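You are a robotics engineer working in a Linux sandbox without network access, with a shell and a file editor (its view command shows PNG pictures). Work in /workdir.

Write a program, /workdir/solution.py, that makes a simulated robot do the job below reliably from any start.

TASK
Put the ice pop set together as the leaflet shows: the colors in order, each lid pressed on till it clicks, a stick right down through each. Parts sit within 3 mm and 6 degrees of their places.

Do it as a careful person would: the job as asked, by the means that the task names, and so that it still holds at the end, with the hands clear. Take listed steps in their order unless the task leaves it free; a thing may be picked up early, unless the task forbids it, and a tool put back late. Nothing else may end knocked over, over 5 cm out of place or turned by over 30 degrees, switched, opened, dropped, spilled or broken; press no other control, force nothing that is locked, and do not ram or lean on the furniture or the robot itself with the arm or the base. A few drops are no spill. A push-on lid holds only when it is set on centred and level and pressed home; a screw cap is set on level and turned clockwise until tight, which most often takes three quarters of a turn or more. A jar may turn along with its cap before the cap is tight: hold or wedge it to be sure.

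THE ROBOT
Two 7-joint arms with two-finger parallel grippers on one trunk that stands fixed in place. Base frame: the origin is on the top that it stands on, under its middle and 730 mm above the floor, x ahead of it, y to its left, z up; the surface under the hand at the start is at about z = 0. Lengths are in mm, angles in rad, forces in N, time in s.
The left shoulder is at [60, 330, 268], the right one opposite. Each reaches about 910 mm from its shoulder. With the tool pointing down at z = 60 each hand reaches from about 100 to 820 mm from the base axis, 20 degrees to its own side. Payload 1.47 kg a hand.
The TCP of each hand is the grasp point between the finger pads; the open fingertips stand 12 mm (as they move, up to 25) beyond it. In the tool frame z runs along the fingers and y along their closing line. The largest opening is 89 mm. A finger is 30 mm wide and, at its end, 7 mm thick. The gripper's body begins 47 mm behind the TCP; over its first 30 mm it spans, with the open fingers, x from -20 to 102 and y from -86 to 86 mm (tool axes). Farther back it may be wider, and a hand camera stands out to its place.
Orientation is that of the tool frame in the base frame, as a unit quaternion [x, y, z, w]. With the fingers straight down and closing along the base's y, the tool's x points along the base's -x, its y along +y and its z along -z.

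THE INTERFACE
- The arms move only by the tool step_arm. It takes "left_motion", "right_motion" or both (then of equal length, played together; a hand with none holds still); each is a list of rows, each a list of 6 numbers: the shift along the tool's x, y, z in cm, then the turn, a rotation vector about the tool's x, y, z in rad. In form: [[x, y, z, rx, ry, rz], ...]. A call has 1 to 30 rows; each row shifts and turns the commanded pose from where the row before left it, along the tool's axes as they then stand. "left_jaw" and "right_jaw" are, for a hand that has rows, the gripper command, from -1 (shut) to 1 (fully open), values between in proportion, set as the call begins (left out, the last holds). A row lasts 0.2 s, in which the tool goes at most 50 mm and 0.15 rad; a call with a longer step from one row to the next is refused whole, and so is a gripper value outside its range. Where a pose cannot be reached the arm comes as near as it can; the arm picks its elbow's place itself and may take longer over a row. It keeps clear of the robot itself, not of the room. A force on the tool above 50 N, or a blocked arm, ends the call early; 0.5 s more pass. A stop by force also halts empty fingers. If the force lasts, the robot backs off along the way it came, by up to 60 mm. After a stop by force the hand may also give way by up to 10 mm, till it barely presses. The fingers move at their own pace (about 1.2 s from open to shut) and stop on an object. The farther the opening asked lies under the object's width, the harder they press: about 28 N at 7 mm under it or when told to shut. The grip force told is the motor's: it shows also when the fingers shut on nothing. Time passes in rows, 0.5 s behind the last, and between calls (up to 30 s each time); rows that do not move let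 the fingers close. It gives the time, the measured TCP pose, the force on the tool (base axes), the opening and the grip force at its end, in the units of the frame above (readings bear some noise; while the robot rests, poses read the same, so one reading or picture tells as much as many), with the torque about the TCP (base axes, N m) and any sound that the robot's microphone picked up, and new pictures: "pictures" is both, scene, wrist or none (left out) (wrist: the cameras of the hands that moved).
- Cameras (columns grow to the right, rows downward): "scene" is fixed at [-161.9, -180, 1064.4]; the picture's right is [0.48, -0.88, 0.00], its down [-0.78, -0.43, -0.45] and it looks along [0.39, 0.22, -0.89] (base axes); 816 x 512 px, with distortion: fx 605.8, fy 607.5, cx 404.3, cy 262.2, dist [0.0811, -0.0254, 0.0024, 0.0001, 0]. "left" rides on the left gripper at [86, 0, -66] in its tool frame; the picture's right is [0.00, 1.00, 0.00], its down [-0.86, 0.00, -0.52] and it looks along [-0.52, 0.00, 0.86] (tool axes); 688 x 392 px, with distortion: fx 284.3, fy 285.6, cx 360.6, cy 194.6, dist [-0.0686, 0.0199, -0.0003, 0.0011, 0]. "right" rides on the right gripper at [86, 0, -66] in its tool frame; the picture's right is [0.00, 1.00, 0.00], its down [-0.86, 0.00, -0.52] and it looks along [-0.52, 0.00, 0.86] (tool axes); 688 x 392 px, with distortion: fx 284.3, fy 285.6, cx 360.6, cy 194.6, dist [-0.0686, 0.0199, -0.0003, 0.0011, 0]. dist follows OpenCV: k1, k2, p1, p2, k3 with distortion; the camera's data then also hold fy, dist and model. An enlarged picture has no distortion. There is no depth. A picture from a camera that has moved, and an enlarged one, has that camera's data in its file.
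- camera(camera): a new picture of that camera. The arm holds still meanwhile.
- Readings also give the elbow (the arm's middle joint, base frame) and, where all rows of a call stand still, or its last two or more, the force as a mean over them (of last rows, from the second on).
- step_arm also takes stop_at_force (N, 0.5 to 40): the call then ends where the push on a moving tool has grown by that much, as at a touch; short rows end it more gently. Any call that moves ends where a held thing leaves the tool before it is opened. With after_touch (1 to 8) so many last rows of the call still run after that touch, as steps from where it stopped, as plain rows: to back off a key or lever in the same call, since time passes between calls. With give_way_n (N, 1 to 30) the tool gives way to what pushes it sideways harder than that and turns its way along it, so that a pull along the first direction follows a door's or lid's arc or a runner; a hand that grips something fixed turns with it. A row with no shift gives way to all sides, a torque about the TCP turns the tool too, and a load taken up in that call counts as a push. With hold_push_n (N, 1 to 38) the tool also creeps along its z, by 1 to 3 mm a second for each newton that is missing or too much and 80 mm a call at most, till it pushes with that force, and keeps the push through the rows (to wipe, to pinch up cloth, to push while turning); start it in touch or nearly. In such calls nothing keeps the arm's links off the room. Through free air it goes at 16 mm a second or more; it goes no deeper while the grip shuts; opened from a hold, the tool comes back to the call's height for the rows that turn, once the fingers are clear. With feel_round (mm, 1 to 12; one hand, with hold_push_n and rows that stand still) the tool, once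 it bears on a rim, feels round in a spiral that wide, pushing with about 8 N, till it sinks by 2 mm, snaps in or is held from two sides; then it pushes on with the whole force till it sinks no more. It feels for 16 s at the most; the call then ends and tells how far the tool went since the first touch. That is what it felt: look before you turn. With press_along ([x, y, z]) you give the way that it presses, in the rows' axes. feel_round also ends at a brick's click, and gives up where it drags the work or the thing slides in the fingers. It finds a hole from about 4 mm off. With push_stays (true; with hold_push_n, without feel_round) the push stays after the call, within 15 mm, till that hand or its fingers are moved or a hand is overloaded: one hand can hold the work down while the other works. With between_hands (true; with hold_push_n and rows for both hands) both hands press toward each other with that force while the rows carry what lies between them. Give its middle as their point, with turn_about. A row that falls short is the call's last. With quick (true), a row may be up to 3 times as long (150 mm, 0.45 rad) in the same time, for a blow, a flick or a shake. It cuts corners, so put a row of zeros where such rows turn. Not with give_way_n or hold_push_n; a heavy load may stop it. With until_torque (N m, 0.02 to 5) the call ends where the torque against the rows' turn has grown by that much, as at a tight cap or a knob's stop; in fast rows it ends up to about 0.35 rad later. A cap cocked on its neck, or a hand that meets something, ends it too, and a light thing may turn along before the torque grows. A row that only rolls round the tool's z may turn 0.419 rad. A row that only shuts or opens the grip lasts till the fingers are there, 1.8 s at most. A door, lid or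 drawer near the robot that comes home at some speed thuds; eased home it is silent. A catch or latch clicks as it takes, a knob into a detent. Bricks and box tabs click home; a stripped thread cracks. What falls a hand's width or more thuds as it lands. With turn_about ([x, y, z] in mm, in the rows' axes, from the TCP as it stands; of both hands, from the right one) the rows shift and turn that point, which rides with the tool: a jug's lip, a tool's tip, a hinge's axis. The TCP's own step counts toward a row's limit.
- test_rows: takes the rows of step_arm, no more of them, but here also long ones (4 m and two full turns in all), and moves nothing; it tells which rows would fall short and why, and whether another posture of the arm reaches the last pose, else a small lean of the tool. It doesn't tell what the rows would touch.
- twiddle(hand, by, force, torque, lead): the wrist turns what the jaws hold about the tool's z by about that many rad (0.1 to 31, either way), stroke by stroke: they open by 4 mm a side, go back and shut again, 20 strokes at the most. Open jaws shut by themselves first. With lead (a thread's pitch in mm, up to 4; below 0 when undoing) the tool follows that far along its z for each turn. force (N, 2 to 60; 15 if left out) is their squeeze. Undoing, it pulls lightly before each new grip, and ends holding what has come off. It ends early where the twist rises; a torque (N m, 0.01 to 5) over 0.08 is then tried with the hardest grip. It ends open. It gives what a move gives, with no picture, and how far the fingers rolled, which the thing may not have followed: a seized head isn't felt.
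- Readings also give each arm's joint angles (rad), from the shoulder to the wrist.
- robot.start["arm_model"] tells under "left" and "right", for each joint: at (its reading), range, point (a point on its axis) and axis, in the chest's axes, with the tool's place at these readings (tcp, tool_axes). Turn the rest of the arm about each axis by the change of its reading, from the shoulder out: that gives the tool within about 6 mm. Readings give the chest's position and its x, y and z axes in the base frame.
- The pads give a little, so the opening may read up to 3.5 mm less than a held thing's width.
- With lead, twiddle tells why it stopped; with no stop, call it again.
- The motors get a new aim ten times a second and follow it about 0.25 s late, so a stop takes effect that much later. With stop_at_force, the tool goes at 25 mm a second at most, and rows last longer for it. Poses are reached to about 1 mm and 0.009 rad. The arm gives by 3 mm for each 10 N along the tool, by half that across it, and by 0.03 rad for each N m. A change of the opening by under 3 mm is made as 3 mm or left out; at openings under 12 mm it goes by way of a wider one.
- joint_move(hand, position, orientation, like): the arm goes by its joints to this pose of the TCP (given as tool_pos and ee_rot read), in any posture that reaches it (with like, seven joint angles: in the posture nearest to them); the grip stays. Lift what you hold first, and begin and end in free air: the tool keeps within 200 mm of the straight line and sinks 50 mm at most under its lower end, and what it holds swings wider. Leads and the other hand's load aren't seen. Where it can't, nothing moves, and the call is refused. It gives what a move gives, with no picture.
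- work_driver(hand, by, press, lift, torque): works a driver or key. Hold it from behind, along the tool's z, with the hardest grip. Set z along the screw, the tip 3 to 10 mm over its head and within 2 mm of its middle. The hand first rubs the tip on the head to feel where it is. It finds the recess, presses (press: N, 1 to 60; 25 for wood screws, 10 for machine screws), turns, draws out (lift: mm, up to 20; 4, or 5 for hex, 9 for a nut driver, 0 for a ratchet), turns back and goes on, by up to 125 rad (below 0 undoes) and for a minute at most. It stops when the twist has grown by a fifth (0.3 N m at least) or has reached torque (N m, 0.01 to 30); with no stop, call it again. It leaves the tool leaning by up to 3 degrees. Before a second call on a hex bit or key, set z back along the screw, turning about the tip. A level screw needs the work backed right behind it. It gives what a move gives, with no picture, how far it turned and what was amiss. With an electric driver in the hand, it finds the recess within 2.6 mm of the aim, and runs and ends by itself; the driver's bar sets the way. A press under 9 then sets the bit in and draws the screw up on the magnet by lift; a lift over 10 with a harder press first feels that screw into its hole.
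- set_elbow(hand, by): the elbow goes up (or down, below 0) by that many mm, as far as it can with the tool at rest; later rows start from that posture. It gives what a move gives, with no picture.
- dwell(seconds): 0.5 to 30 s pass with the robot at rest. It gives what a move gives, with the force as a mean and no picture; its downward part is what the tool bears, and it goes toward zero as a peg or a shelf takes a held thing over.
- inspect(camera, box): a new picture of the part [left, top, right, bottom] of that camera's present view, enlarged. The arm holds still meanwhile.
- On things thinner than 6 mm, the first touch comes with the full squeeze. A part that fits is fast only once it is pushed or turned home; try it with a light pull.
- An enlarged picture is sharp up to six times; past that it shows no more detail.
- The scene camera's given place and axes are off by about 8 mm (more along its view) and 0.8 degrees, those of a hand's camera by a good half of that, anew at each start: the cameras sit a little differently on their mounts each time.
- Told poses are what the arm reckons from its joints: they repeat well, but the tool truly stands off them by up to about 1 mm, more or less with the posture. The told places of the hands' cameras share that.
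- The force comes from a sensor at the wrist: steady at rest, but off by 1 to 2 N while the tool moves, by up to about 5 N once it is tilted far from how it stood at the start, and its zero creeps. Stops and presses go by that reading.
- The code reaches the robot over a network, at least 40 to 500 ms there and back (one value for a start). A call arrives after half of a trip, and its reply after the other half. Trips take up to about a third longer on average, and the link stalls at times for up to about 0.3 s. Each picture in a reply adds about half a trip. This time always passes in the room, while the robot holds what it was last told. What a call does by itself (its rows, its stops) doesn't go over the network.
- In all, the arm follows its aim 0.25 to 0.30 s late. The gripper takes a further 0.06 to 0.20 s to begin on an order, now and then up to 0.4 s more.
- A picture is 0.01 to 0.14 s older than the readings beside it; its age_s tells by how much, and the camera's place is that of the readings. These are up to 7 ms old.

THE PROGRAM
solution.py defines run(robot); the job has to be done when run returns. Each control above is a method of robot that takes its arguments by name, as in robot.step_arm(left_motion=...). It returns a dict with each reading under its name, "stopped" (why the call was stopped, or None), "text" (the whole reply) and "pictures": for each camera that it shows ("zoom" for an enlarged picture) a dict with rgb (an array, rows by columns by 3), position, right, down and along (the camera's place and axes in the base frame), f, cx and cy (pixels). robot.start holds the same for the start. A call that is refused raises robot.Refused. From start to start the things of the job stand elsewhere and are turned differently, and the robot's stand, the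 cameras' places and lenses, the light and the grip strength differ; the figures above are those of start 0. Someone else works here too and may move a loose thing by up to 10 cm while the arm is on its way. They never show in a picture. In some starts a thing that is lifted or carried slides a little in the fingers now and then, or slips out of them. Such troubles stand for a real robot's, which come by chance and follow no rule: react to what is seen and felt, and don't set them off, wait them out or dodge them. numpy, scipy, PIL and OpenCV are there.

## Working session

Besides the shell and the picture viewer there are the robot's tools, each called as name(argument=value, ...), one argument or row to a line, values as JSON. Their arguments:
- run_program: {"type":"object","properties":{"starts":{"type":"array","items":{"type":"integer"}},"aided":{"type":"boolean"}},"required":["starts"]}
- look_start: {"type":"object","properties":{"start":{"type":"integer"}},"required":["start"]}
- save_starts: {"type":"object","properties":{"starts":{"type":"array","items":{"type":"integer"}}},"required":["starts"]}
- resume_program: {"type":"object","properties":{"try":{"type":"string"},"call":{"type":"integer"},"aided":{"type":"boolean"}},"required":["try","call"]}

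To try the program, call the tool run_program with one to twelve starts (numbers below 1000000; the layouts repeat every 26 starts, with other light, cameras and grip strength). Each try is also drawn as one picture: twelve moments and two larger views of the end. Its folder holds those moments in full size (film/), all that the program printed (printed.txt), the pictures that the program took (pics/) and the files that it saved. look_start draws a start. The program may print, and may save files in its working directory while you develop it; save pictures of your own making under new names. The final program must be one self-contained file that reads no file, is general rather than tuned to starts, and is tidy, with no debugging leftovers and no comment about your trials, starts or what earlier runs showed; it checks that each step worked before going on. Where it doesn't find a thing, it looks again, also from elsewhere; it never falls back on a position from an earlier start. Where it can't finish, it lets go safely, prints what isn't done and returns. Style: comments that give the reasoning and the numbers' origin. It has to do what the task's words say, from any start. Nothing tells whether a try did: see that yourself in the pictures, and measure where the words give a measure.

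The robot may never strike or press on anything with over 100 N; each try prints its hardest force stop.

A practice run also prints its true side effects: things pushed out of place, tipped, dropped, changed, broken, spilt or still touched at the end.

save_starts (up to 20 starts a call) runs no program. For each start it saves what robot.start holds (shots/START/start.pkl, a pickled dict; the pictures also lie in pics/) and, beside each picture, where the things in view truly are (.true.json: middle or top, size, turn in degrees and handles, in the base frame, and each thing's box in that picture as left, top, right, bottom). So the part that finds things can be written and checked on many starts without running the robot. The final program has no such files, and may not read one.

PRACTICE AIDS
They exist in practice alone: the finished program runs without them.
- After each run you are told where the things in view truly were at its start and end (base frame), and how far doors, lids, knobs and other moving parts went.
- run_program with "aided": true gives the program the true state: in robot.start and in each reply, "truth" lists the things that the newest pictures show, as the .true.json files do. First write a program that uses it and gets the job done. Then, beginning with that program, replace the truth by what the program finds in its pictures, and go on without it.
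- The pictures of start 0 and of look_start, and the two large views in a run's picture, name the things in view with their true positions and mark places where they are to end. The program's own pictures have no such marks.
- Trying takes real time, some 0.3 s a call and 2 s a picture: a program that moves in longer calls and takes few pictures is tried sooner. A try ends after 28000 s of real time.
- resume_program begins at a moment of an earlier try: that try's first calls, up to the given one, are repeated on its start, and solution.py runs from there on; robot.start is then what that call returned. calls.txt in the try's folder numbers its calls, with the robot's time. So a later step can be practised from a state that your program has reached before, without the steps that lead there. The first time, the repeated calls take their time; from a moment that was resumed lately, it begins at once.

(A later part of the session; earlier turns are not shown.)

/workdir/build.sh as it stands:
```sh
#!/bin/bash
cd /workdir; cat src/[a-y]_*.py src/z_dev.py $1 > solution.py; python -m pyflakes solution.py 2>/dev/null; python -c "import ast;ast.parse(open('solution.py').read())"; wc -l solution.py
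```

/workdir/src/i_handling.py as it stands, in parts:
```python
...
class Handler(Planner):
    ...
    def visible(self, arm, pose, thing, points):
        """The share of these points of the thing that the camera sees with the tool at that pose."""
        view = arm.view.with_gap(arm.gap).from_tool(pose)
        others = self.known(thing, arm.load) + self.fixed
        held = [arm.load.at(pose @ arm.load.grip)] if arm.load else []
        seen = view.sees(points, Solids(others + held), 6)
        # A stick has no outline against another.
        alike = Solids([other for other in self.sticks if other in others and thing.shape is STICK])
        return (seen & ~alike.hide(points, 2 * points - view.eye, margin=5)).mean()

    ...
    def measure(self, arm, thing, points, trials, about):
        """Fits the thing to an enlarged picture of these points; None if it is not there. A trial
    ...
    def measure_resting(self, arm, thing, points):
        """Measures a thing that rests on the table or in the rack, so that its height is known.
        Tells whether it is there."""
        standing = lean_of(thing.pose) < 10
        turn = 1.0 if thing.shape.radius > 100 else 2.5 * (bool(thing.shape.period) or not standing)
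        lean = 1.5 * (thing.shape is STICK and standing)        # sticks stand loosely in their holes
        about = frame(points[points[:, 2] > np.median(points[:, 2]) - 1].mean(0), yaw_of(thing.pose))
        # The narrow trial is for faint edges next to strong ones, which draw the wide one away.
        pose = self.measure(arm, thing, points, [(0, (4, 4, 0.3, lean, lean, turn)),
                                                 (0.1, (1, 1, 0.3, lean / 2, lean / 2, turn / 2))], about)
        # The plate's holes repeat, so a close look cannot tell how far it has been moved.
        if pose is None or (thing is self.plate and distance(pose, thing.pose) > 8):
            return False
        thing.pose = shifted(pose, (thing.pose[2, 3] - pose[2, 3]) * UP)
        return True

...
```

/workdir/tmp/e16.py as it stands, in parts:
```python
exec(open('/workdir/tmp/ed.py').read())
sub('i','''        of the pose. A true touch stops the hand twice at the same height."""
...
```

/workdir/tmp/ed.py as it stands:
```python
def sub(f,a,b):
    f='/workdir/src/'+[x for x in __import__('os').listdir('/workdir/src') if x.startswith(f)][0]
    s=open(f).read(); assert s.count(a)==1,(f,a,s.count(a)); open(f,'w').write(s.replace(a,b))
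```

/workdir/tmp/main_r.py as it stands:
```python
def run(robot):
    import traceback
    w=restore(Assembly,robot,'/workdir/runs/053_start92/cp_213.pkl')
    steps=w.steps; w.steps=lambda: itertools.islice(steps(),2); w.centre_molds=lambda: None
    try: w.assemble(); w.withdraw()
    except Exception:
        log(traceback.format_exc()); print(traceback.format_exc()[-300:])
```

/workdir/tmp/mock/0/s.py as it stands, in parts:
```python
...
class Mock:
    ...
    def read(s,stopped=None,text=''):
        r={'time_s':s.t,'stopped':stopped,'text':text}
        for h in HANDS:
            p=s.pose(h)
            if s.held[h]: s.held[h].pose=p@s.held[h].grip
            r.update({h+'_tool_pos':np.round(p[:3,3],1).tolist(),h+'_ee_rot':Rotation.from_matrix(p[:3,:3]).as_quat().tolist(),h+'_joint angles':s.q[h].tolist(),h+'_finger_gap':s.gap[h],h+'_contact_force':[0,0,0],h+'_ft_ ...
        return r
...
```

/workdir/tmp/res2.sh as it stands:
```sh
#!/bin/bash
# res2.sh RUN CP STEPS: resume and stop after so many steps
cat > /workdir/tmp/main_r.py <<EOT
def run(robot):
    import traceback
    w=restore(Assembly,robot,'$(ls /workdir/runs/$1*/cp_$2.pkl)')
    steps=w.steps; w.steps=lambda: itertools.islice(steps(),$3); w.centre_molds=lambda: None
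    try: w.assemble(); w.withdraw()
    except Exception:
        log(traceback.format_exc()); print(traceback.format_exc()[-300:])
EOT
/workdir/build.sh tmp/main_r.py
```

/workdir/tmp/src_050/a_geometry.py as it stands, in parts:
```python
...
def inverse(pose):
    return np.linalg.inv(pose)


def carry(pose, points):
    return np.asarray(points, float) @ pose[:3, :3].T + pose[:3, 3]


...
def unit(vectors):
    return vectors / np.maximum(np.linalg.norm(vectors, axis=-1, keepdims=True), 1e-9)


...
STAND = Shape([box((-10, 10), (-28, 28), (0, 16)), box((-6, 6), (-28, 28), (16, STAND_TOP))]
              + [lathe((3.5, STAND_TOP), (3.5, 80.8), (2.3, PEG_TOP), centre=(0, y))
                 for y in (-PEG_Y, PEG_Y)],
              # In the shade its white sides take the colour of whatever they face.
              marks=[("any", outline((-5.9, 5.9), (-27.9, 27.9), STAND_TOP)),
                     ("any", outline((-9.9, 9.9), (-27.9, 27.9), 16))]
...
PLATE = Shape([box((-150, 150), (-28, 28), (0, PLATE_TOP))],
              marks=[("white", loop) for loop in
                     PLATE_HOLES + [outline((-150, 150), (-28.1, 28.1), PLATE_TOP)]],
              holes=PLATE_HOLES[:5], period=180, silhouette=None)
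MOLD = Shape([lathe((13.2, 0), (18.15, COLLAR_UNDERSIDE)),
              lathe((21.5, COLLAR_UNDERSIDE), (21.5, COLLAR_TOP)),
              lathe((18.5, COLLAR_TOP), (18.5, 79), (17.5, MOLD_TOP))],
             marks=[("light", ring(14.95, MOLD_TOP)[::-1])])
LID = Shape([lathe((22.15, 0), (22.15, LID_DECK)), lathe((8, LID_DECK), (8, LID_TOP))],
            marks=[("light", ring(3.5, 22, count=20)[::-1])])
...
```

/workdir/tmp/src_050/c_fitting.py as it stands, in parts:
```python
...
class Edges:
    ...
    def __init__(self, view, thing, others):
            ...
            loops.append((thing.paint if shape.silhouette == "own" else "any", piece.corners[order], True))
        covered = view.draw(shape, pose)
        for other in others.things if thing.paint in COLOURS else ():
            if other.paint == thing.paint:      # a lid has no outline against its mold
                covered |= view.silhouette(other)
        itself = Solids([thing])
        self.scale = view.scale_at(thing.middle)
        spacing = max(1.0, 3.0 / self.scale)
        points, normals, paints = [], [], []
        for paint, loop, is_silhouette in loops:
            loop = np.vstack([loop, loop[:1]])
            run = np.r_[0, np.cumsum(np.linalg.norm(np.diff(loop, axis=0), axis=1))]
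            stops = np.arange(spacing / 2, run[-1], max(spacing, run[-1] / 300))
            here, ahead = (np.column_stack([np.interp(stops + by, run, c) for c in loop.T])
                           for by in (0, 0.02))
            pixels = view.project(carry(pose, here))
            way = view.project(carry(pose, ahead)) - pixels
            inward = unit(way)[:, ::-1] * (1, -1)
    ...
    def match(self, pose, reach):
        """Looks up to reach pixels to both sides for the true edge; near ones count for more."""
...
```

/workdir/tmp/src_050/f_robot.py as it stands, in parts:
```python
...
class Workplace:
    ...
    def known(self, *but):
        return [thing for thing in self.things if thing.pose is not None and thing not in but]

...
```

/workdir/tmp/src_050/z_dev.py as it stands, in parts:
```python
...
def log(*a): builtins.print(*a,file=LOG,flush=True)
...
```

```bash
cd /workdir; cat > tmp/e1.py <<'EOF'
exec(open('/workdir/tmp/ed.py').read())
sub('c', '''        points, normals, paints = [], [], []
''', '''        points, normals, paints = [np.zeros((0, 3))], [np.zeros((0, 2))], []
''')
sub('i', '''        others = self.known(thing, arm.load) + self.fixed
''', '''        if thing.shape is PLATE and unit(carry(inverse(thing.pose), view.eye))[2] < 0.25:
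            return 0.0      # the edges that are fitted all lie on its top
        others = self.known(thing, arm.load) + self.fixed
''')
EOF
python tmp/e1.py; tmp/res2.sh 053_start92 213 2; cat src/b_vision.py
```

```text
2553 solution.py


# ---------------------------------------------------------------------------------------------
# Pictures
# ---------------------------------------------------------------------------------------------

# Each paint's hue and how far it strays in light and shade, once the table is made gray.
HUES = {"red": (1, 9), "orange": (22, 8), "yellow": (46, 11), "green": (135, 22),
        "purple": (272, 25), "teal": (186, 18), "brown": (18, 14), "wood": (30, 12)}
TOOL_TO_CAMERA = frame((86.5, 0, -67), 0, -31.1) @ frame(yaw=90)   # as the robot tells it


def smoothstep(values, low, high):
    return np.clip((values - low) / (high - low), 0, 1)


class View:
    """A picture with its camera. mount is the camera's true pose in its told one; gray is the
    table's colour, which a wide picture measures for itself."""

    def __init__(self, picture, mount, gap, gray=None, robot=(), arm=None):
        self.arm = arm
        self.robot = list(robot)        # the robot's own links as they stood, which may be in view
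        self.told = np.eye(4)
        axes = np.column_stack([picture[name] for name in ("right", "down", "along")])
        self.told[:3, :3] = Rotation.from_matrix(axes).as_matrix()
        self.told[:3, 3] = picture["position"]
        self.focal = np.array([picture["f"], picture.get("fy", picture["f"])])
        self.centre = np.array([picture["cx"], picture["cy"]])
        self.lens = np.array(picture.get("dist", np.zeros(5)), float)
        self.height, self.width = picture["rgb"].shape[:2]
        self.remount(mount)
        self.mask_fingers(gap)
        rgb = cv2.GaussianBlur(picture["rgb"].astype(np.float32), (0, 0), 0.8)
        self.gray = self._table_colour(rgb) if gray is None else gray
        self.rgb = rgb / self.gray.astype(np.float32)          # the table is now about (1, 1, 1)
        self.hue, self.saturation, self.value = cv2.split(cv2.cvtColor(self.rgb, cv2.COLOR_RGB2HSV))

    def remount(self, mount):
        self.pose = self.told @ mount
        self.eye = self.pose[:3, 3]

    def mask_fingers(self, gap):
        fingers = self.draw(finger_shape(gap), self.told @ inverse(TOOL_TO_CAMERA))
        self.clear = ~cv2.dilate(fingers, np.ones((3, 3)), iterations=int(self.focal[0] / 40)).astype(bool)

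    def with_gap(self, gap):
        view = copy.copy(self)
        view.mask_fingers(gap)
        return view

    def from_tool(self, tool):
        """The same camera with the tool elsewhere, to tell what it would see from there."""
        view = copy.copy(self)
        view.told = tool @ TOOL_TO_CAMERA
        view.remount(np.eye(4))
        return view

    def sees(self, points, obstacles, step):
        pixels = self.project(points)
        seen = sample(self.clear.astype(np.uint8), pixels[None])[0] > 0
        seen[seen] = ~obstacles.hide(points[seen], self.eye, step)
        return seen

    def _table_colour(self, rgb):
        """The table is the commonest gray; the paper is twice as light, the fingers are black."""
        pixels = rgb[self.clear][::7]
        top = pixels.max(1)
        grays = pixels[(np.ptp(pixels, axis=1) < 0.26 * top) & (top > 45) & (top < 165)]
        if len(grays) < 100:
            return np.full(3, 100.0)
        level = grays.mean(1)
        return np.median(grays[abs(level / np.percentile(level, 40) - 1) < 0.25], axis=0)

    def project(self, points):
        local = (points - self.eye) @ self.pose[:3, :3]
        x, y = np.moveaxis(local[..., :2] / np.maximum(local[..., 2:], 5.0), -1, 0)
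        k1, k2, p1, p2 = self.lens[:4]
        r = np.minimum(x * x + y * y, 2.5)      # the lens formula holds within the picture only
        gain = 1 + r * (k1 + r * k2)
        bent = np.stack([x * gain + 2 * p1 * x * y * (r < 2.5) + p2 * (r + 2 * x * x) * (r < 2.5),
                         y * gain + p1 * (r + 2 * y * y) * (r < 2.5) + 2 * p2 * x * y * (r < 2.5)], -1)
        return bent * self.focal + self.centre

    def onto(self, pixels, z):
        """Where the pixels' rays meet the level z."""
        matrix = np.array([[self.focal[0], 0, self.centre[0]], [0, self.focal[1], self.centre[1]],
                           [0, 0, 1]])
        flat = cv2.undistortPoints(np.array(pixels, float).reshape(-1, 1, 2), matrix, self.lens)
        rays = np.c_[flat[:, 0], np.ones(len(flat))] @ self.pose[:3, :3].T
        return self.eye + rays * ((z - self.eye[2]) / np.minimum(rays[:, 2], -1e-3))[:, None]

    def inside(self, pixels, margin=0):
        return ((pixels >= margin) & (pixels <= (self.width - 1 - margin,
                                                 self.height - 1 - margin))).all(-1)

    def scale_at(self, point):
        """Pixels to the mm at that point."""
        return self.focal[0] / max((point - self.eye) @ self.pose[:3, 2], 30.0)

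    def draw(self, shape, pose, window=None):
        """The shape's silhouette as a mask of the picture, or of a (left, top, right, bottom)."""
        left, top, right, bottom = window or (0, 0, self.width, self.height)
        mask = np.zeros((bottom - top, right - left), np.uint8)
        loops = [(piece.corners, 1) for piece in shape.pieces] + [(h, 0) for h in shape.holes]
        for corners, paint in loops:
            pixels = self._in_front(carry(pose, corners))
            if len(pixels):
                hull = cv2.convexHull(np.rint((pixels - (left, top)) * 16).astype(np.int32))
                cv2.fillConvexPoly(mask, hull, paint, shift=4)
        return mask

    def _in_front(self, points):
        """The pixels of those points that are in front of the camera."""
        return np.clip(self.project(points[(points - self.eye) @ self.pose[:3, 2] > 5]), -8000, 8000)

    def silhouette(self, thing):
        return self.draw(thing.shape, thing.pose)

    def window(self, thing, grow=0.0):
        """(left, top, right, bottom) round the thing within the picture; None if out of view."""
        pixels = self._in_front(carry(thing.pose, thing.shape.corners))
        if not len(pixels):
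            return None
        margin = grow * np.ptp(pixels, axis=0).min() + 3
        low = np.maximum(pixels.min(0) - margin, 0).astype(int)
        high = np.minimum(pixels.max(0) + margin, (self.width, self.height)).astype(int)
        return (*low.tolist(), *high.tolist()) if (high - low > 4).all() else None

    def _hue_match(self, paint):
        hue, spread = HUES[paint]
        off = (180 - abs(abs(self.hue - hue) - 180)) / (1.2 * spread)
        return 1 / (1 + np.square(off * off))

    @functools.lru_cache(maxsize=2)
    def likeness(self, paint):
        """How much each pixel looks like that paint, from 0 to 1."""
        if paint in ("white", "paper"):
            # White in shade is no lighter than the table in the light, so compare it with the table
            # close by. That includes sunlit patches, except for paper, which would pass for one.
            table = self.table_mask() if paint == "paper" else self.table_mask(lightest=1.7)
            table = table.astype(np.float32)
            nearby = ((cv2.GaussianBlur(table * self.value, (0, 0), 9) + 0.01)
                      / (cv2.GaussianBlur(table, (0, 0), 9) + 0.01))
            like = smoothstep(self.value / nearby, 1.12, 1.4) * smoothstep(-self.saturation, -0.3, -0.2)
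        else:
            like = self._hue_match(paint) * smoothstep(self.value, 0.08, 0.16)
            if paint == "brown":
                like *= smoothstep(self.saturation, 0.2, 0.35) * smoothstep(-self.value, -1.15, -0.85)
            elif paint == "wood":       # paler than the orange parts, lighter than the block
                like *= (smoothstep(self.saturation, 0.15, 0.25) * smoothstep(-self.saturation, -0.72, -0.58)
                         * smoothstep(self.value, 0.8, 1.1))
            elif paint in COLOURS[:3]:
                like *= smoothstep(self.saturation, 0.35, 0.5)
            else:
                like *= smoothstep(self.saturation, 0.2, 0.35)
        return like.astype(np.float32)

    @functools.lru_cache(maxsize=4)
    def slopes(self, paint, blur, coarse):
        """The height of steps in that paint, along the columns and along the rows. The likeness
        ignores shading, which suits a coarse search; the plain amount puts edges where they are."""
        if paint == "light":
            amount = self.value
        elif paint == "any":
            red, green, blue = cv2.split(self.rgb)
            level = (red + green + blue) / 3 + 0.2
            amount = cv2.merge([0.8 * np.log(level), (red - blue) / level,
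                                (green - (red + blue) / 2) / level])
        elif paint == "white":
            amount = self.rgb.min(2)
        elif coarse:
            amount = self.likeness(paint)
        else:
            amount = self._hue_match(paint) * self.saturation * self.value
        amount = cv2.GaussianBlur(amount.astype(np.float32), (0, 0), blur)
        return np.dstack(np.gradient(amount, axis=(1, 0))) * np.float32(2.5 * np.hypot(blur, 1))

    def table_mask(self, lightest=1.22):
        """Plain gray areas larger than a stand's face, up to that much lighter than the table mostly is."""
        level = cv2.GaussianBlur(self.value, (0, 0), 1.2)
        slope = np.hypot(*np.gradient(np.log(level + 0.05)))
        plain = (self.saturation < 0.2) & (level > 0.45) & (slope < 0.025) & self.clear
        labels, count = ndimage.label(plain)
        least = max(3500 * (self.focal[0] / self.eye[2]) ** 2, 1500)
        ids = 1 + np.flatnonzero(np.bincount(labels.ravel(), minlength=count + 1)[1:] > least)
        if not len(ids):
            return np.zeros_like(plain)
        return np.isin(labels, ids[np.array(ndimage.median(level, labels, ids)) < lightest])


def find_table(views):
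    """The gray table's four edges, from its wooden rim, as (outward normal, distance from the
    origin, whether it was seen). For an edge out of view, the distance is that of the farthest
    bit of table in view."""
    tops, rims = [], []
    for view in views:
        table = view.table_mask()
        wood = (abs(wrapped(view.hue - 30)) < 14) & (view.saturation > 0.3) & (view.value > 0.9)
        beside = cv2.dilate(table.astype(np.uint8), np.ones((11, 11))).astype(bool)
        first = wood & ~cv2.erode(wood.astype(np.uint8), np.ones((3, 3))).astype(bool)
        for found, mask, stride in ((tops, table, 23), (rims, first & beside & view.clear, 1)):
            pixels = np.argwhere(mask)[::stride, ::-1]
            if len(pixels):
                points = view.onto(pixels, 0.0)
                found.append(points[np.linalg.norm(points - view.eye, axis=1) < 1100, :2])
    if not tops or not rims:
        return []
    tops, rims = np.vstack(tops), np.vstack(rims)

    def edge(angle):
        """The count of rim points on the best line with little table beyond it, and its place."""
        normal = np.array([np.cos(np.radians(angle)), np.sin(np.radians(angle))])
        most, bound = np.percentile(tops @ normal, [88, 98])
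        counts, places = np.histogram(rims @ normal, np.arange(most, bound + 300, 4.0))
        counts = np.convolve(counts, [1, 2, 1], "same")
        return counts.max(), places[counts.argmax()], normal, bound

    square = max(np.arange(0, 90, 0.5),
                 key=lambda angle: sum(edge(angle + 90 * k)[0] ** 2 for k in range(4)))
    sides = []
    for angle in square + 90 * np.arange(4):
        count, place, normal, bound = edge(angle)
        sides.append((np.r_[normal, 0.0], place if count > 60 else bound, count > 60))
    return sides
```

resume_program(
  try="053_start92",
  call=213,
)

```text
start 92: the program ran to its end; ended at 743 s after 209 calls; force stops 0; side effects: none; picture: runs/055_start92/film.png
truly, at the start (base frame, mm): drip tray middle [303.0, 174.0, 9.0], turned 97.0 degrees; end stand middle [316.0, 400.0, 41.0], turned -141.0 degrees; end stand middle [97.0, 444.0, 41.0], turned 177.0 degrees; rack plate middle [445.0, 130.0, 5.0], turned -96.0 degrees; red pop mold middle [240.0, 544.0, 40.0], turned 123.0 degrees; wooden stick middle [449.0, -71.0, 73.0], turned -99.0 degrees; orange pop mold middle [97.0, 563.0, 40.0], turned 152.0 degrees; wooden stick middle [443.0, -106.0, 73.0], turned -99.0 degrees; yellow pop mold middle [511.0, 418.0, 40.0], turned 121.0 degrees; wooden stick middle [437.0, -142.0, 73.0], turned -99.0 degrees; green pop mold middle [395.0, 586.0, 40.0], turned -123.0 degrees; wooden stick middle [432.0, -177.0, 73.0], turned -99.0 degrees; purple pop mold middle [433.0, 508.0, 40.0], turned -136.0 degrees; wooden stick middle [426.0, -213.0, 73.0], turned -99.0 degrees; red mold lid middle [342.0, -118.0, 12.0], turned -93.0 degrees; orange mold lid middle [115.0, -131.0, 12.0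], turned -169.0 degrees
truly, at the end (base frame, mm): drip tray middle [310.0, 175.0, 9.0], turned 95.0 degrees; end stand middle [322.0, 38.0, 45.0], turned 95.0 degrees; end stand middle [289.0, 312.0, 42.0], turned 95.0 degrees; rack plate middle [309.0, 176.0, 79.0], turned 95.0 degrees; red pop mold middle [240.0, 544.0, 40.0], turned 123.0 degrees; wooden stick middle [449.0, -71.0, 73.0], turned -99.0 degrees; orange pop mold middle [97.0, 563.0, 40.0], turned 152.0 degrees; wooden stick middle [443.0, -106.0, 73.0], turned -99.0 degrees; yellow pop mold middle [511.0, 418.0, 40.0], turned 121.0 degrees; wooden stick middle [437.0, -142.0, 73.0], turned -99.0 degrees; green pop mold middle [395.0, 586.0, 40.0], turned -123.0 degrees; wooden stick middle [432.0, -177.0, 73.0], turned -99.0 degrees; purple pop mold middle [433.0, 508.0, 40.0], turned -136.0 degrees; wooden stick middle [426.0, -213.0, 73.0], turned -99.0 degrees; orange mold lid middle [115.0, -131.0, 12.0], turned -169.0 degrees; yellow mold lid middle [219.0, -214.0, 12.0], turned 119.0 degrees
```

```bash
cd /workdir; python tmp/sm.py 055 | cut -c1-900; cut -c1-175 runs/055_start92/log.txt | grep -v "fit picture\|inspect\|vantage" | head -48; grep -n "PLAN\|TROUBLE\|placed\|identify\|touch" runs/055_start92/log.txt | cut -c1-200
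```

```text
055_start92:  rP<~ [#235 rack plate has been set down by feel] rP> [#297 rack plate DROP] rP> [#381 stand missing]
  low: #283 stand 0.39; #287 stand 0.41; #287 stand 0.38; #374 stand 0.33; #374 stand 0.33; #378 stand 0.31; #378 stand 0.30; #381 stand 0.36; #381 stand 0.36; #408 stand 0.43; #408 stand 0.31
   t 735.8 cpu 52
   #214 camera left 
   #215 camera right 
PLAN rack plate left tilt 0 width 10 cost 24.19 relay [302.5, 213.1, 78.5, 95.1, -9.6, -142.5] None
   #216 t=386.9 step_ l [252.9, 286.4, 295.0] F [-0.1, 0.3, 0.4] gap 18.1 q [0.22, -1.01, 0.0, 2.59, 0.0, 1.56, 2.66] {'left_jaw': -0.5945945945945945}  
   #217 t=388.1 joint r [22.6, -546.8, 539.9] F [0.0, -0.1, -0.2] gap 10.1 q [-1.72, -0.56, -0.01, 1.59, -0.0, 2.11, 0.01]   
   #218 t=390.1 joint l [300.2, 212.4, 168.9] F [-2.0, 1.7, -0.2] gap 18.1 q [0.33, -0.04, 0.01, 2.29, 0.13, 1.56, 2.0]   
measure rack plate share 0.98 pose [278.0, 261.3, 51.1, 94.8, -9.6, -52.5] change [0.1, -0.8, 0.1, -0.3, 0.0, 0.0]
   #221 t=392.7 joint l [369.2, 228.4, 169.1] F [-2.1, 1.6, -0.3] gap 18.1 q [0.28, 0.15, -0.03, 2.05, 0.09, 1.61, 1.94]   
test_rows every row is in reach
   #223 t=394.3 step_ l [347.1, 222.7, 138.9] F [-1.9, 1.9, -0.3] gap 18.1 q [0.3, 0.14, -0.02, 2.17, 0.09, 1.5, 1.96]   
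   #224 t=398.2 step_ l [303.3, 212.7, 78.8] F [-1.7, 1.5, -0.1] gap 18.1 q [0.33, 0.15, 0.01, 2.37, 0.14, 1.29, 1.97] {'stop_at_force': 5.0}  
   #225 t=399.9 step_ l [303.2, 212.6, 78.9] F [-2.3, 1.1, 0.6] gap 10.1 q [0.33, 0.15, 0.01, 2.37, 0.14, 1.29, 1.97] {'left_jaw': -1.0}  
   #226 t=402.8 step_ l [377.3, 228.0, 178.8] F [-2.1, 1.7, -1.4] gap 10.1 q [0.28, 0.16, -0.03, 2.01, 0.08, 1.64, 1.94]   
   #227 t=404.9 step_ l [418.0, 236.5, 234.5] F [-1.9, 1.4, -1.2] gap 10.1 q [0.26, 0.23, -0.04, 1.75, 0.07, 1.83, 1.92]   
   #228 t=407.2 joint l [342.0, 275.7, 336.1] F [-0.5, 0.5, -0.8] gap 10.1 q [0.21, -0.65, -0.01, 2.3, -0.01, 1.49, 0.74]   
   #229 t=408.9 joint l [420.4, 318.1, 251.3] F [0.6, 0.5, -0.3] gap 10.1 q [0.15, -0.66, 0.0, 2.68, -0.36, 0.8, 0.13]   
   #230 t=410.9 joint l [404.8, 253.7, 174.9] F [1.7, -0.1, 0.5] gap 10.1 q [0.13, -0.67, 0.0, 3.04, -0.76, 0.13, -0.44]   
   #231 t=417.1 step_ l [405.0, 254.1, 69.6] F [1.7, 0.0, 0.5] gap 10.1 q [0.76, -0.18, -0.63, 2.8, -2.38, 0.26, 1.13] {'stop_at_force': 5.0} stopped in row 24 (left hand): th
   #232 t=418.5 step_ l [405.5, 254.1, 64.7] F [1.9, 0.0, 0.4] gap 10.1 q [0.78, -0.16, -0.64, 2.79, -2.41, 0.27, 1.18] {'stop_at_force': 5.0} stopped in row 4 (left hand): th
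   #233 t=419.7 step_ l [404.8, 254.0, 63.9] F [1.6, -0.2, 0.8] gap 10.1 q [0.79, -0.16, -0.65, 2.8, -2.43, 0.27, 1.21] {'stop_at_force': 5.0} stopped in row 3 (left hand): th
   #234 t=421.2 step_ l [404.9, 254.3, 63.9] F [1.5, -0.1, 0.9] gap 29.6 q [0.79, -0.15, -0.65, 2.79, -2.45, 0.26, 1.22] {'left_jaw': -0.322072072072072}  
   #235 t=423.8 step_ l [338.0, 229.7, 158.7] F [1.9, 0.0, 1.1] gap 29.6 q [0.83, -1.1, -0.53, 3.16, -1.29, 0.75, 0.02]   
TROUBLE the rack plate has been set down by feel
   #236 t=424.9 step_ l [338.1, 229.8, 158.7] F [1.9, 0.1, 1.3] gap 29.6 q [0.83, -1.1, -0.53, 3.16, -1.29, 0.75, 0.02] {'left_jaw': -0.33333333333333326}  
   #237 t=426.2 step_ l [338.1, 229.8, 158.7] F [1.9, 0.1, 1.1] gap 29.6 q [0.83, -1.1, -0.53, 3.16, -1.29, 0.75, 0.02]   
   #238 t=428.1 joint l [349.7, 261.8, 265.8] F [1.3, -0.1, 1.3] gap 29.6 q [0.66, -1.16, -0.25, 2.9, -0.62, 0.96, -0.0]   
   #239 t=429.7 joint l [284.7, 200.0, 375.3] F [1.2, -0.2, 1.3] gap 29.6 q [0.51, -1.23, 0.01, 2.64, 0.01, 1.19, -0.01]   
   #240 t=431.2 step_ l [284.8, 200.0, 375.2] F [1.3, -0.3, 1.2] gap 9.2 q [0.52, -1.23, 0.0, 2.64, 0.01, 1.19, -0.01] {'left_jaw': -0.7747747747747747}  
   #242 camera left 
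   #243 t=433.8 joint l [310.9, 262.9, 375.0] F [1.4, -0.4, 1.3] gap 9.2 q [0.26, -1.23, 0.0, 2.64, 0.0, 1.19, -0.0]   
   #245 camera left 
   #246 t=438.1 joint l [459.9, 330.7, 375.1] F [-0.1, -0.2, 1.5] gap 9.2 q [-0.26, -0.2, -0.04, 1.89, 0.5, 1.61, -1.9]   
   #248 camera left 
fits 0.73 [435.3, 213.8, 0.0, 108.6, 0.0, -0.0] 0.97
identify rack plate 0.70 0.97 [435.3, 213.8, 0.0, 108.6, 0.0, -0.0]
   #249 t=446.1 joint l [516.9, 214.1, 252.7] F [-1.4, 1.2, -0.2] gap 9.2 q [0.21, 0.36, -0.01, 1.48, 0.09, 1.73, -2.95]   
   #252 t=450.1 joint l [430.2, 183.8, 264.9] F [-0.1, 0.5, 0.2] gap 9.2 q [0.32, -0.26, 0.05, 2.21, 0.01, 1.2, -1.38]   
   #255 t=454.6 joint l [354.0, 214.1, 253.0] F [1.3, -0.1, 1.1] gap 9.2 q [0.48, -0.9, 0.01, 2.81, -0.25, 0.86, 0.61]   
   #258 t=457.9 joint l [440.4, 244.7, 264.6] F [-0.1, 0.4, 0.4] gap 9.2 q [0.2, -0.29, 0.02, 2.23, 0.01, 1.2, 1.61]   
fits 0.83 [434.2, 213.2, 0.0, 108.5, -0.0, -0.0] 0.91 0.76 [434.2, 213.3, 0.1, 108.5, -0.1, 0.0] 0.97
identify rack plate 0.81 0.91 [434.2, 213.2, 0.0, 108.5, -0.0, -0.0]
CHECKPOINT 260 rack plate t 459.1 cpu 18
PLAN rack plate right tilt 0 width 56 cost 0.38  [434.2, 213.2, 23.1, 108.5, -0.0, 180.0] [303.3, 173.6, 95.1, 96.9, 0.0, 180.0]
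   #261 t=470.9 step_ r [22.6, -546.8, 539.8] F [0.0, -0.3, -0.1] gap 72.5 q [-1.72, -0.56, -0.01, 1.59, -0.01, 2.11, 0.01] {'right_jaw': 0.6216216216216217}  
   #262 t=473.4 joint l [304.8, 564.1, 415.2] F [0.1, 0.6, 0.3] gap 9.2 q [-0.76, -0.42, -0.0, 1.91, -0.0, 1.65, 0.81]   
   #263 t=475.4 joint l [21.3, 546.9, 540.7] F [0.1, 0.5, 0.4] gap 9.2 q [-1.72, -0.56, -0.01, 1.58, -0.0, 2.11, 0.01]   
   #264 t=477.2 joint r [200.8, -580.2, 488.9] F [-0.2, -0.6, 0.1] gap 72.5 q [-1.04, -0.48, -0.01, 1.72, -0.01, 1.9, -0.22]   
   #265 t=478.8 joint r [377.4, -456.7, 429.5] F [0.1, -0.5, 0.1] gap 72.5 q [-0.37, -0.4, -0.0, 1.85, -0.0, 1.69, -0.46]   
3:PLAN rack plate left tilt 0 width 10 cost 24.19 relay [302.5, 213.1, 78.5, 95.1, -9.6, -142.5] None
26:TROUBLE the rack plate has been set down by feel
38:identify rack plate 0.70 0.97 [435.3, 213.8, 0.0, 108.6, 0.0, -0.0]
48:identify rack plate 0.81 0.91 [434.2, 213.2, 0.0, 108.5, -0.0, -0.0]
50:PLAN rack plate right tilt 0 width 56 cost 0.38  [434.2, 213.2, 23.1, 108.5, -0.0, 180.0] [303.3, 173.6, 95.1, 96.9, 0.0, 180.0]
108:TROUBLE the rack plate slipped out of the hand
144:identify rack plate 0.67 0.83 [320.3, 177.0, 69.9, -88.9, 0.4, 2.0]
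159:identify rack plate 0.74 0.83 [319.7, 176.5, 72.0, -88.8, -0.2, 0.2]
161:PLAN rack plate right tilt 0 width 56 cost 0.41  [319.6, 176.6, 95.1, 91.2, 0.2, 179.8] [301.3, 174.0, 95.1, 98.3, 0.0, -180.0]
212:TROUBLE in place the stand is not where it was
229:identify tray 0.69 0.78 [311.4, 174.5, 0.0, 95.1, -0.0, -0.0]
260:touch rack plate off [0.66, 0.27, 2.15]
268:placed rack plate off seat [-0.4, -0.5, 0.0, 179.8, 0.0, -0.0] in tray [0.8, 2.0, 72.0, 179.9, 0.0, -0.0]
```

View /workdir/runs/055_start92/film.png

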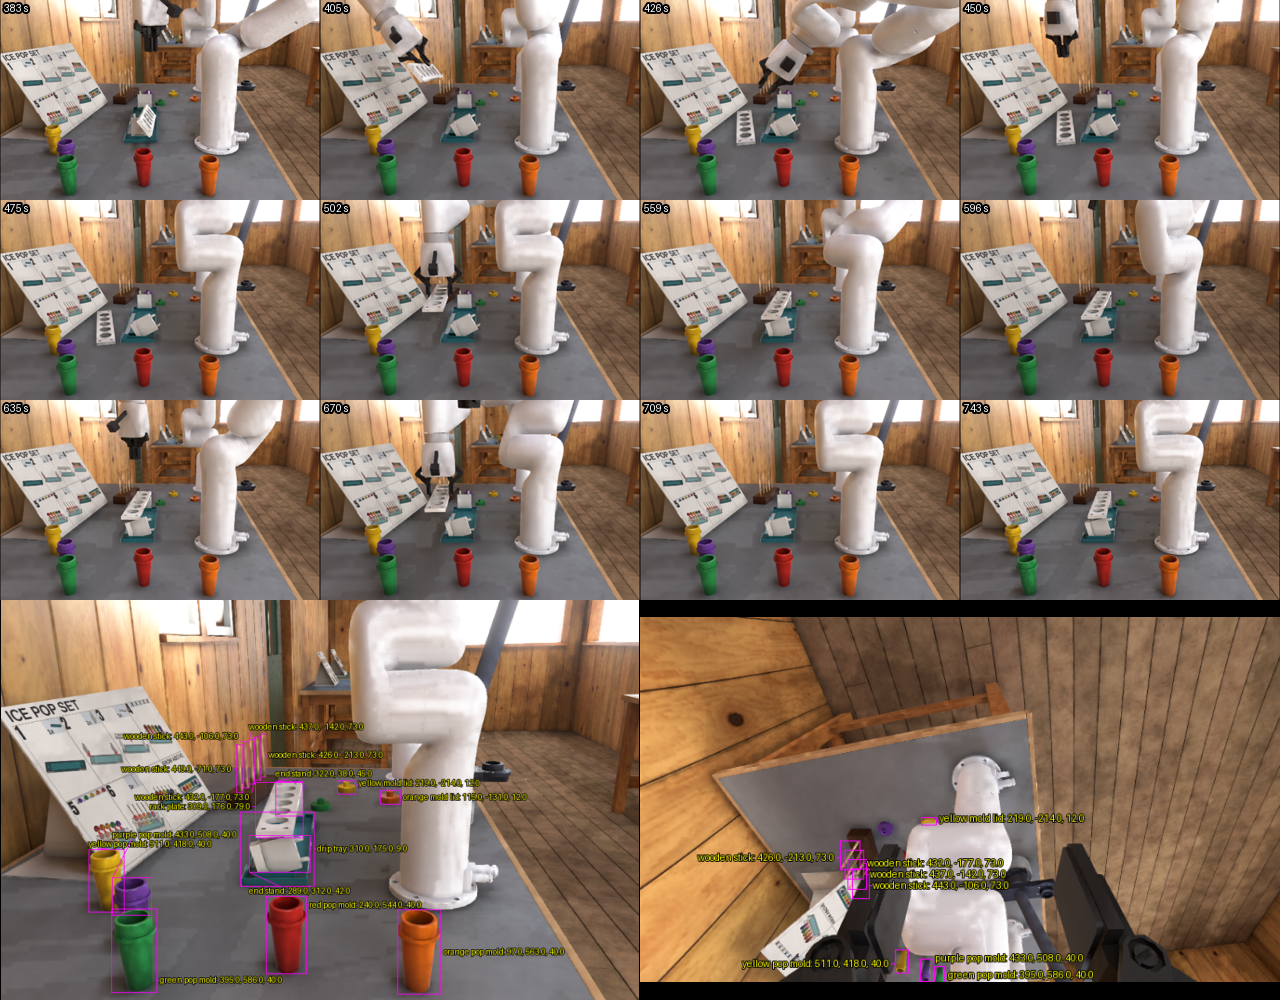

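```bash
cd /workdir; cat > tmp/t74.py <<'EOF'
import re,glob,collections,numpy as np
S=collections.defaultdict(list)
for f in sorted(glob.glob('runs/04[3-9]_*/log.txt')+glob.glob('runs/05[01]_*/log.txt')):
    cur=None
    for l in open(f):
        if re.match(r'\s+#\d+ ',l):
            if cur: S[cur[0]].append(cur[1:])
            cur=None; n=l.split()[0]
        m=re.match(r'measure (.*) share ([-\d.]+) pose \[([^\]]*)\]',l)
        if m:
            p=[float(x) for x in m[3].split(',')]; k=m[1].split()[-1]
            up=abs(p[4])<10 and abs(p[5])<10
            seat={'stand':4,'plate':72,'mold':20,'lid':91,'stick':24,'tray':0}[k]
            kind='seated' if up and abs(p[2]-seat)<1.5 else ('table' if up and p[2]<6 else 'other')
            if cur is None or float(m[2])>cur[1]: cur=((k,kind),float(m[2]),f.split('/')[1],n)
for k in sorted(S):
    v=np.array([x[0] for x in S[k]]); print(k,len(v),np.histogram(v,[-1,.3,.4,.45,.5,.55,.6,.65,.7,.8,2])[0])
for k in (('stand','seated'),('plate','seated'),('mold','seated'),('lid','seated')):
    print(k,[x for x in S[k] if .35<x[0]<.6][:40])
EOF
python tmp/t74.py
```

```text
('lid', 'other') 397 [  7   1   2   1   0   7   4   9  60 306]
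('lid', 'seated') 894 [  0   0   0   0   0   0   0   0  20 874]
('lid', 'table') 795 [  1   0   0   0   0   0   0   0  25 769]
('mold', 'other') 379 [  3   0   1   0   2   1   6   5  27 334]
('mold', 'seated') 571 [  0   0   0   0   0   0   0   0  11 560]
('mold', 'table') 633 [ 34   0   0   1   0   0   0   9  52 537]
('plate', 'other') 71 [ 0  0  0  0  1  0  0  3 12 55]
('plate', 'seated') 337 [  0   0   0   1   3   4  14  33  62 220]
('plate', 'table') 128 [  3   0   0   0   0   0   0   0   0 125]
('stand', 'other') 196 [  2  12   7   1   0   1   0   1   2 170]
('stand', 'seated') 250 [  0   0   0   0   0   0   0   7  70 173]
('stand', 'table') 278 [  8   1   1   0   1   2   0   0  17 248]
('stick', 'other') 339 [  2   3   2   7  13   0   0   1   6 305]
('stick', 'seated') 268 [  1   0   0   0   0   0   2   1   3 261]
('stick', 'table') 488 [  3   0   0   0   0   0   1   3  17 464]
('tray', 'seated') 126 [  0   0   0   0   0   0   0   0   2 124]
('stand', 'seated') []
('plate', 'seated') [(0.59, '047_start54', '#286'), (0.54, '047_start60', '#236'), (0.5, '047_start60', '#290'), (0.48, '048_start65', '#279'), (0.55, '049_start74', '#312'), (0.57, '049_start80', '#289'), (0.54, '050_start83', '#311'), (0.56, '050_start86', '#249')]
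('mold', 'seated') []
('lid', 'seated') []
```

```bash
cd /workdir; cat > tmp/e1.py <<'EOF'
exec(open('/workdir/tmp/ed.py').read())
sub('i', '''        # The narrow trial is for faint edges next to strong ones, which draw the wide one away.
        pose = self.measure(arm, thing, points, [(0, (4, 4, 0.3, lean, lean, turn)),
                                                 (0.1, (1, 1, 0.3, lean / 2, lean / 2, turn / 2))], about)
''', '''        # Upright, these show 0.65 of their edge or more; a stand that has tipped still passes for 0.45.
        more = 0.15 * (standing and thing.shape in (STAND, MOLD, LID))
        # The narrow trial is for faint edges next to strong ones, which draw the wide one away.
        trials = [(more, (4, 4, 0.3, lean, lean, turn)), (more + 0.1, (1, 1, 0.3, lean / 2, lean / 2, turn / 2))]
        pose = self.measure(arm, thing, points, trials, about)
''')
EOF
python tmp/e1.py; awk 'length>110{print FILENAME": "FNR": "length}' src/[a-y]*.py; tmp/res2.sh 053_start92 213 2
```

```text
src/i_handling.py: 103: 136
src/i_handling.py: 119: 113
src/i_handling.py: 322: 125
src/k_job.py: 59: 190
2555 solution.py
```

resume_program(
  try="053_start92",
  call=213,
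)

```text
start 92: the program ran to its end; ended at 975 s after 338 calls; force stops 0; side effects: none; picture: runs/056_start92/film.png
truly, at the start (base frame, mm): drip tray middle [303.0, 174.0, 9.0], turned 97.0 degrees; end stand middle [316.0, 400.0, 41.0], turned -141.0 degrees; end stand middle [97.0, 444.0, 41.0], turned 177.0 degrees; rack plate middle [445.0, 130.0, 5.0], turned -96.0 degrees; red pop mold middle [240.0, 544.0, 40.0], turned 123.0 degrees; wooden stick middle [449.0, -71.0, 73.0], turned -99.0 degrees; orange pop mold middle [97.0, 563.0, 40.0], turned 152.0 degrees; wooden stick middle [443.0, -106.0, 73.0], turned -99.0 degrees; yellow pop mold middle [511.0, 418.0, 40.0], turned 121.0 degrees; wooden stick middle [437.0, -142.0, 73.0], turned -99.0 degrees; green pop mold middle [395.0, 586.0, 40.0], turned -123.0 degrees; wooden stick middle [432.0, -177.0, 73.0], turned -99.0 degrees; purple pop mold middle [433.0, 508.0, 40.0], turned -136.0 degrees; wooden stick middle [426.0, -213.0, 73.0], turned -99.0 degrees; red mold lid middle [342.0, -118.0, 12.0], turned -93.0 degrees; orange mold lid middle [115.0, -131.0, 12.0], turned -169.0 degrees
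truly, at the end (base frame, mm): drip tray middle [310.0, 176.0, 9.0], turned 95.0 degrees; end stand middle [322.0, 38.0, 45.0], turned 95.0 degrees; end stand middle [300.0, 313.0, 45.0], turned 94.0 degrees; rack plate middle [311.0, 176.0, 77.0], turned -85.0 degrees; red pop mold middle [240.0, 544.0, 40.0], turned 123.0 degrees; wooden stick middle [449.0, -71.0, 73.0], turned -99.0 degrees; orange pop mold middle [97.0, 563.0, 40.0], turned 152.0 degrees; wooden stick middle [443.0, -106.0, 73.0], turned -99.0 degrees; yellow pop mold middle [511.0, 418.0, 40.0], turned 121.0 degrees; wooden stick middle [437.0, -142.0, 73.0], turned -99.0 degrees; green pop mold middle [395.0, 586.0, 40.0], turned -123.0 degrees; wooden stick middle [432.0, -177.0, 73.0], turned -99.0 degrees; purple pop mold middle [433.0, 508.0, 40.0], turned -136.0 degrees; wooden stick middle [426.0, -213.0, 73.0], turned -99.0 degrees; red mold lid middle [342.0, -118.0, 12.0], turned -93.0 degrees; orange mold lid middle [115.0, -131.0, 12.0], turned -169.0 degrees
```

```bash
cd /workdir && ls && wc -l src/*.py && sed -n 100,135p src/i_handling.py && cat final.sh build.sh
```

```text
build.sh
final.sh
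lib0.py
pics
probe.py
runs
shots
solution.py
src
start0
tmp
   335 src/a_geometry.py
   225 src/b_vision.py
   183 src/c_fitting.py
   149 src/d_finding.py
   238 src/e_arms.py
   251 src/f_robot.py
   283 src/g_survey.py
   293 src/h_planning.py
   361 src/i_handling.py
   155 src/k_job.py
    75 src/z_dev.py
  2548 total
                pose, share = fit([view], thing, others, spread, about)
                if thing.shape is STICK:    # the block's grain passes for up to 0.7 of one, but is darker
                    share -= 0.35 * (1 - painted(view, thing.at(pose), others))
                note("measure", thing.name, "share", share, "pose", pose, "change", inverse(about) @ pose @ inverse(thing.pose) @ about)
                keep(view, thing.at(pose), self.known(thing))
                if share - handicap > lead:
                    best, lead = pose, share - handicap
        return best

    def measure_resting(self, arm, thing, points):
        """Measures a thing that rests on the table or in the rack, so that its height is known.
        Tells whether it is there."""
        standing = lean_of(thing.pose) < 10
        turn = 1.0 if thing.shape.radius > 100 else 2.5 * (bool(thing.shape.period) or not standing)
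        lean = 1.5 * (thing.shape is STICK and standing)        # sticks stand loosely in their holes
        about = frame(points[points[:, 2] > np.median(points[:, 2]) - 1].mean(0), yaw_of(thing.pose))
        # Upright, these show 0.65 of their edge or more; a stand that has tipped still passes for 0.45.
        more = 0.15 * (standing and thing.shape in (STAND, MOLD, LID))
        # The narrow trial is for faint edges next to strong ones, which draw the wide one away.
        trials = [(more, (4, 4, 0.3, lean, lean, turn)), (more + 0.1, (1, 1, 0.3, lean / 2, lean / 2, turn / 2))]
        pose = self.measure(arm, thing, points, trials, about)
        # The plate's holes repeat, so a close look cannot tell how far it has been moved.
        if pose is None or (thing is self.plate and distance(pose, thing.pose) > 8):
            return False
        thing.pose = shifted(pose, (thing.pose[2, 3] - pose[2, 3]) * UP)
        return True

    def measure_load(self, arm, grip, near):
        """Finds how the part lies in the hand. The pads centre it and square it up between them,
        but it can slide and swing along them, downward above all. Edges behind it would pass for
        its own, so it is held over bare table for that."""
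        part = arm.load
        turn = 0.7 * bool(part.shape.period)
        swing = {PLATE: 0.6, STICK: 2.0}.get(part.shape, 1.0)
        drop = 0.5 if part.shape is STICK else 6.0      # a stick's slide looks like a swing; a touch tells
        trials = [(0, (0.8, 0.5, drop, 0.4, swing, turn)), (0.1, (3, 0.5, drop, 0.4, 4 * swing, turn)),
#!/bin/bash
cd /workdir
python - <<'PY'
import ast,glob,re
src=''.join(open(f).read() for f in sorted(glob.glob('src/[a-y]_*.py')))+open('tmp/main_final.py').read()
lines=src.split('\n'); drop=set()
for n in ast.walk(ast.parse(src)):
    if isinstance(n,ast.Expr) and isinstance(n.value,ast.Call) and getattr(n.value.func,'id','') in('note','keep','keep_case','checkpoint'):
        drop|=set(range(n.lineno-1,n.end_lineno))
out='\n'.join(l for k,l in enumerate(lines) if k not in drop)
ast.parse(out); open('solution.py','w').write(out)
PY
python -m pyflakes solution.py; wc -l solution.py
#!/bin/bash
cd /workdir; cat src/[a-y]_*.py src/z_dev.py $1 > solution.py; python -m pyflakes solution.py 2>/dev/null; python -c "import ast;ast.parse(open('solution.py').read())"; wc -l solution.py
```

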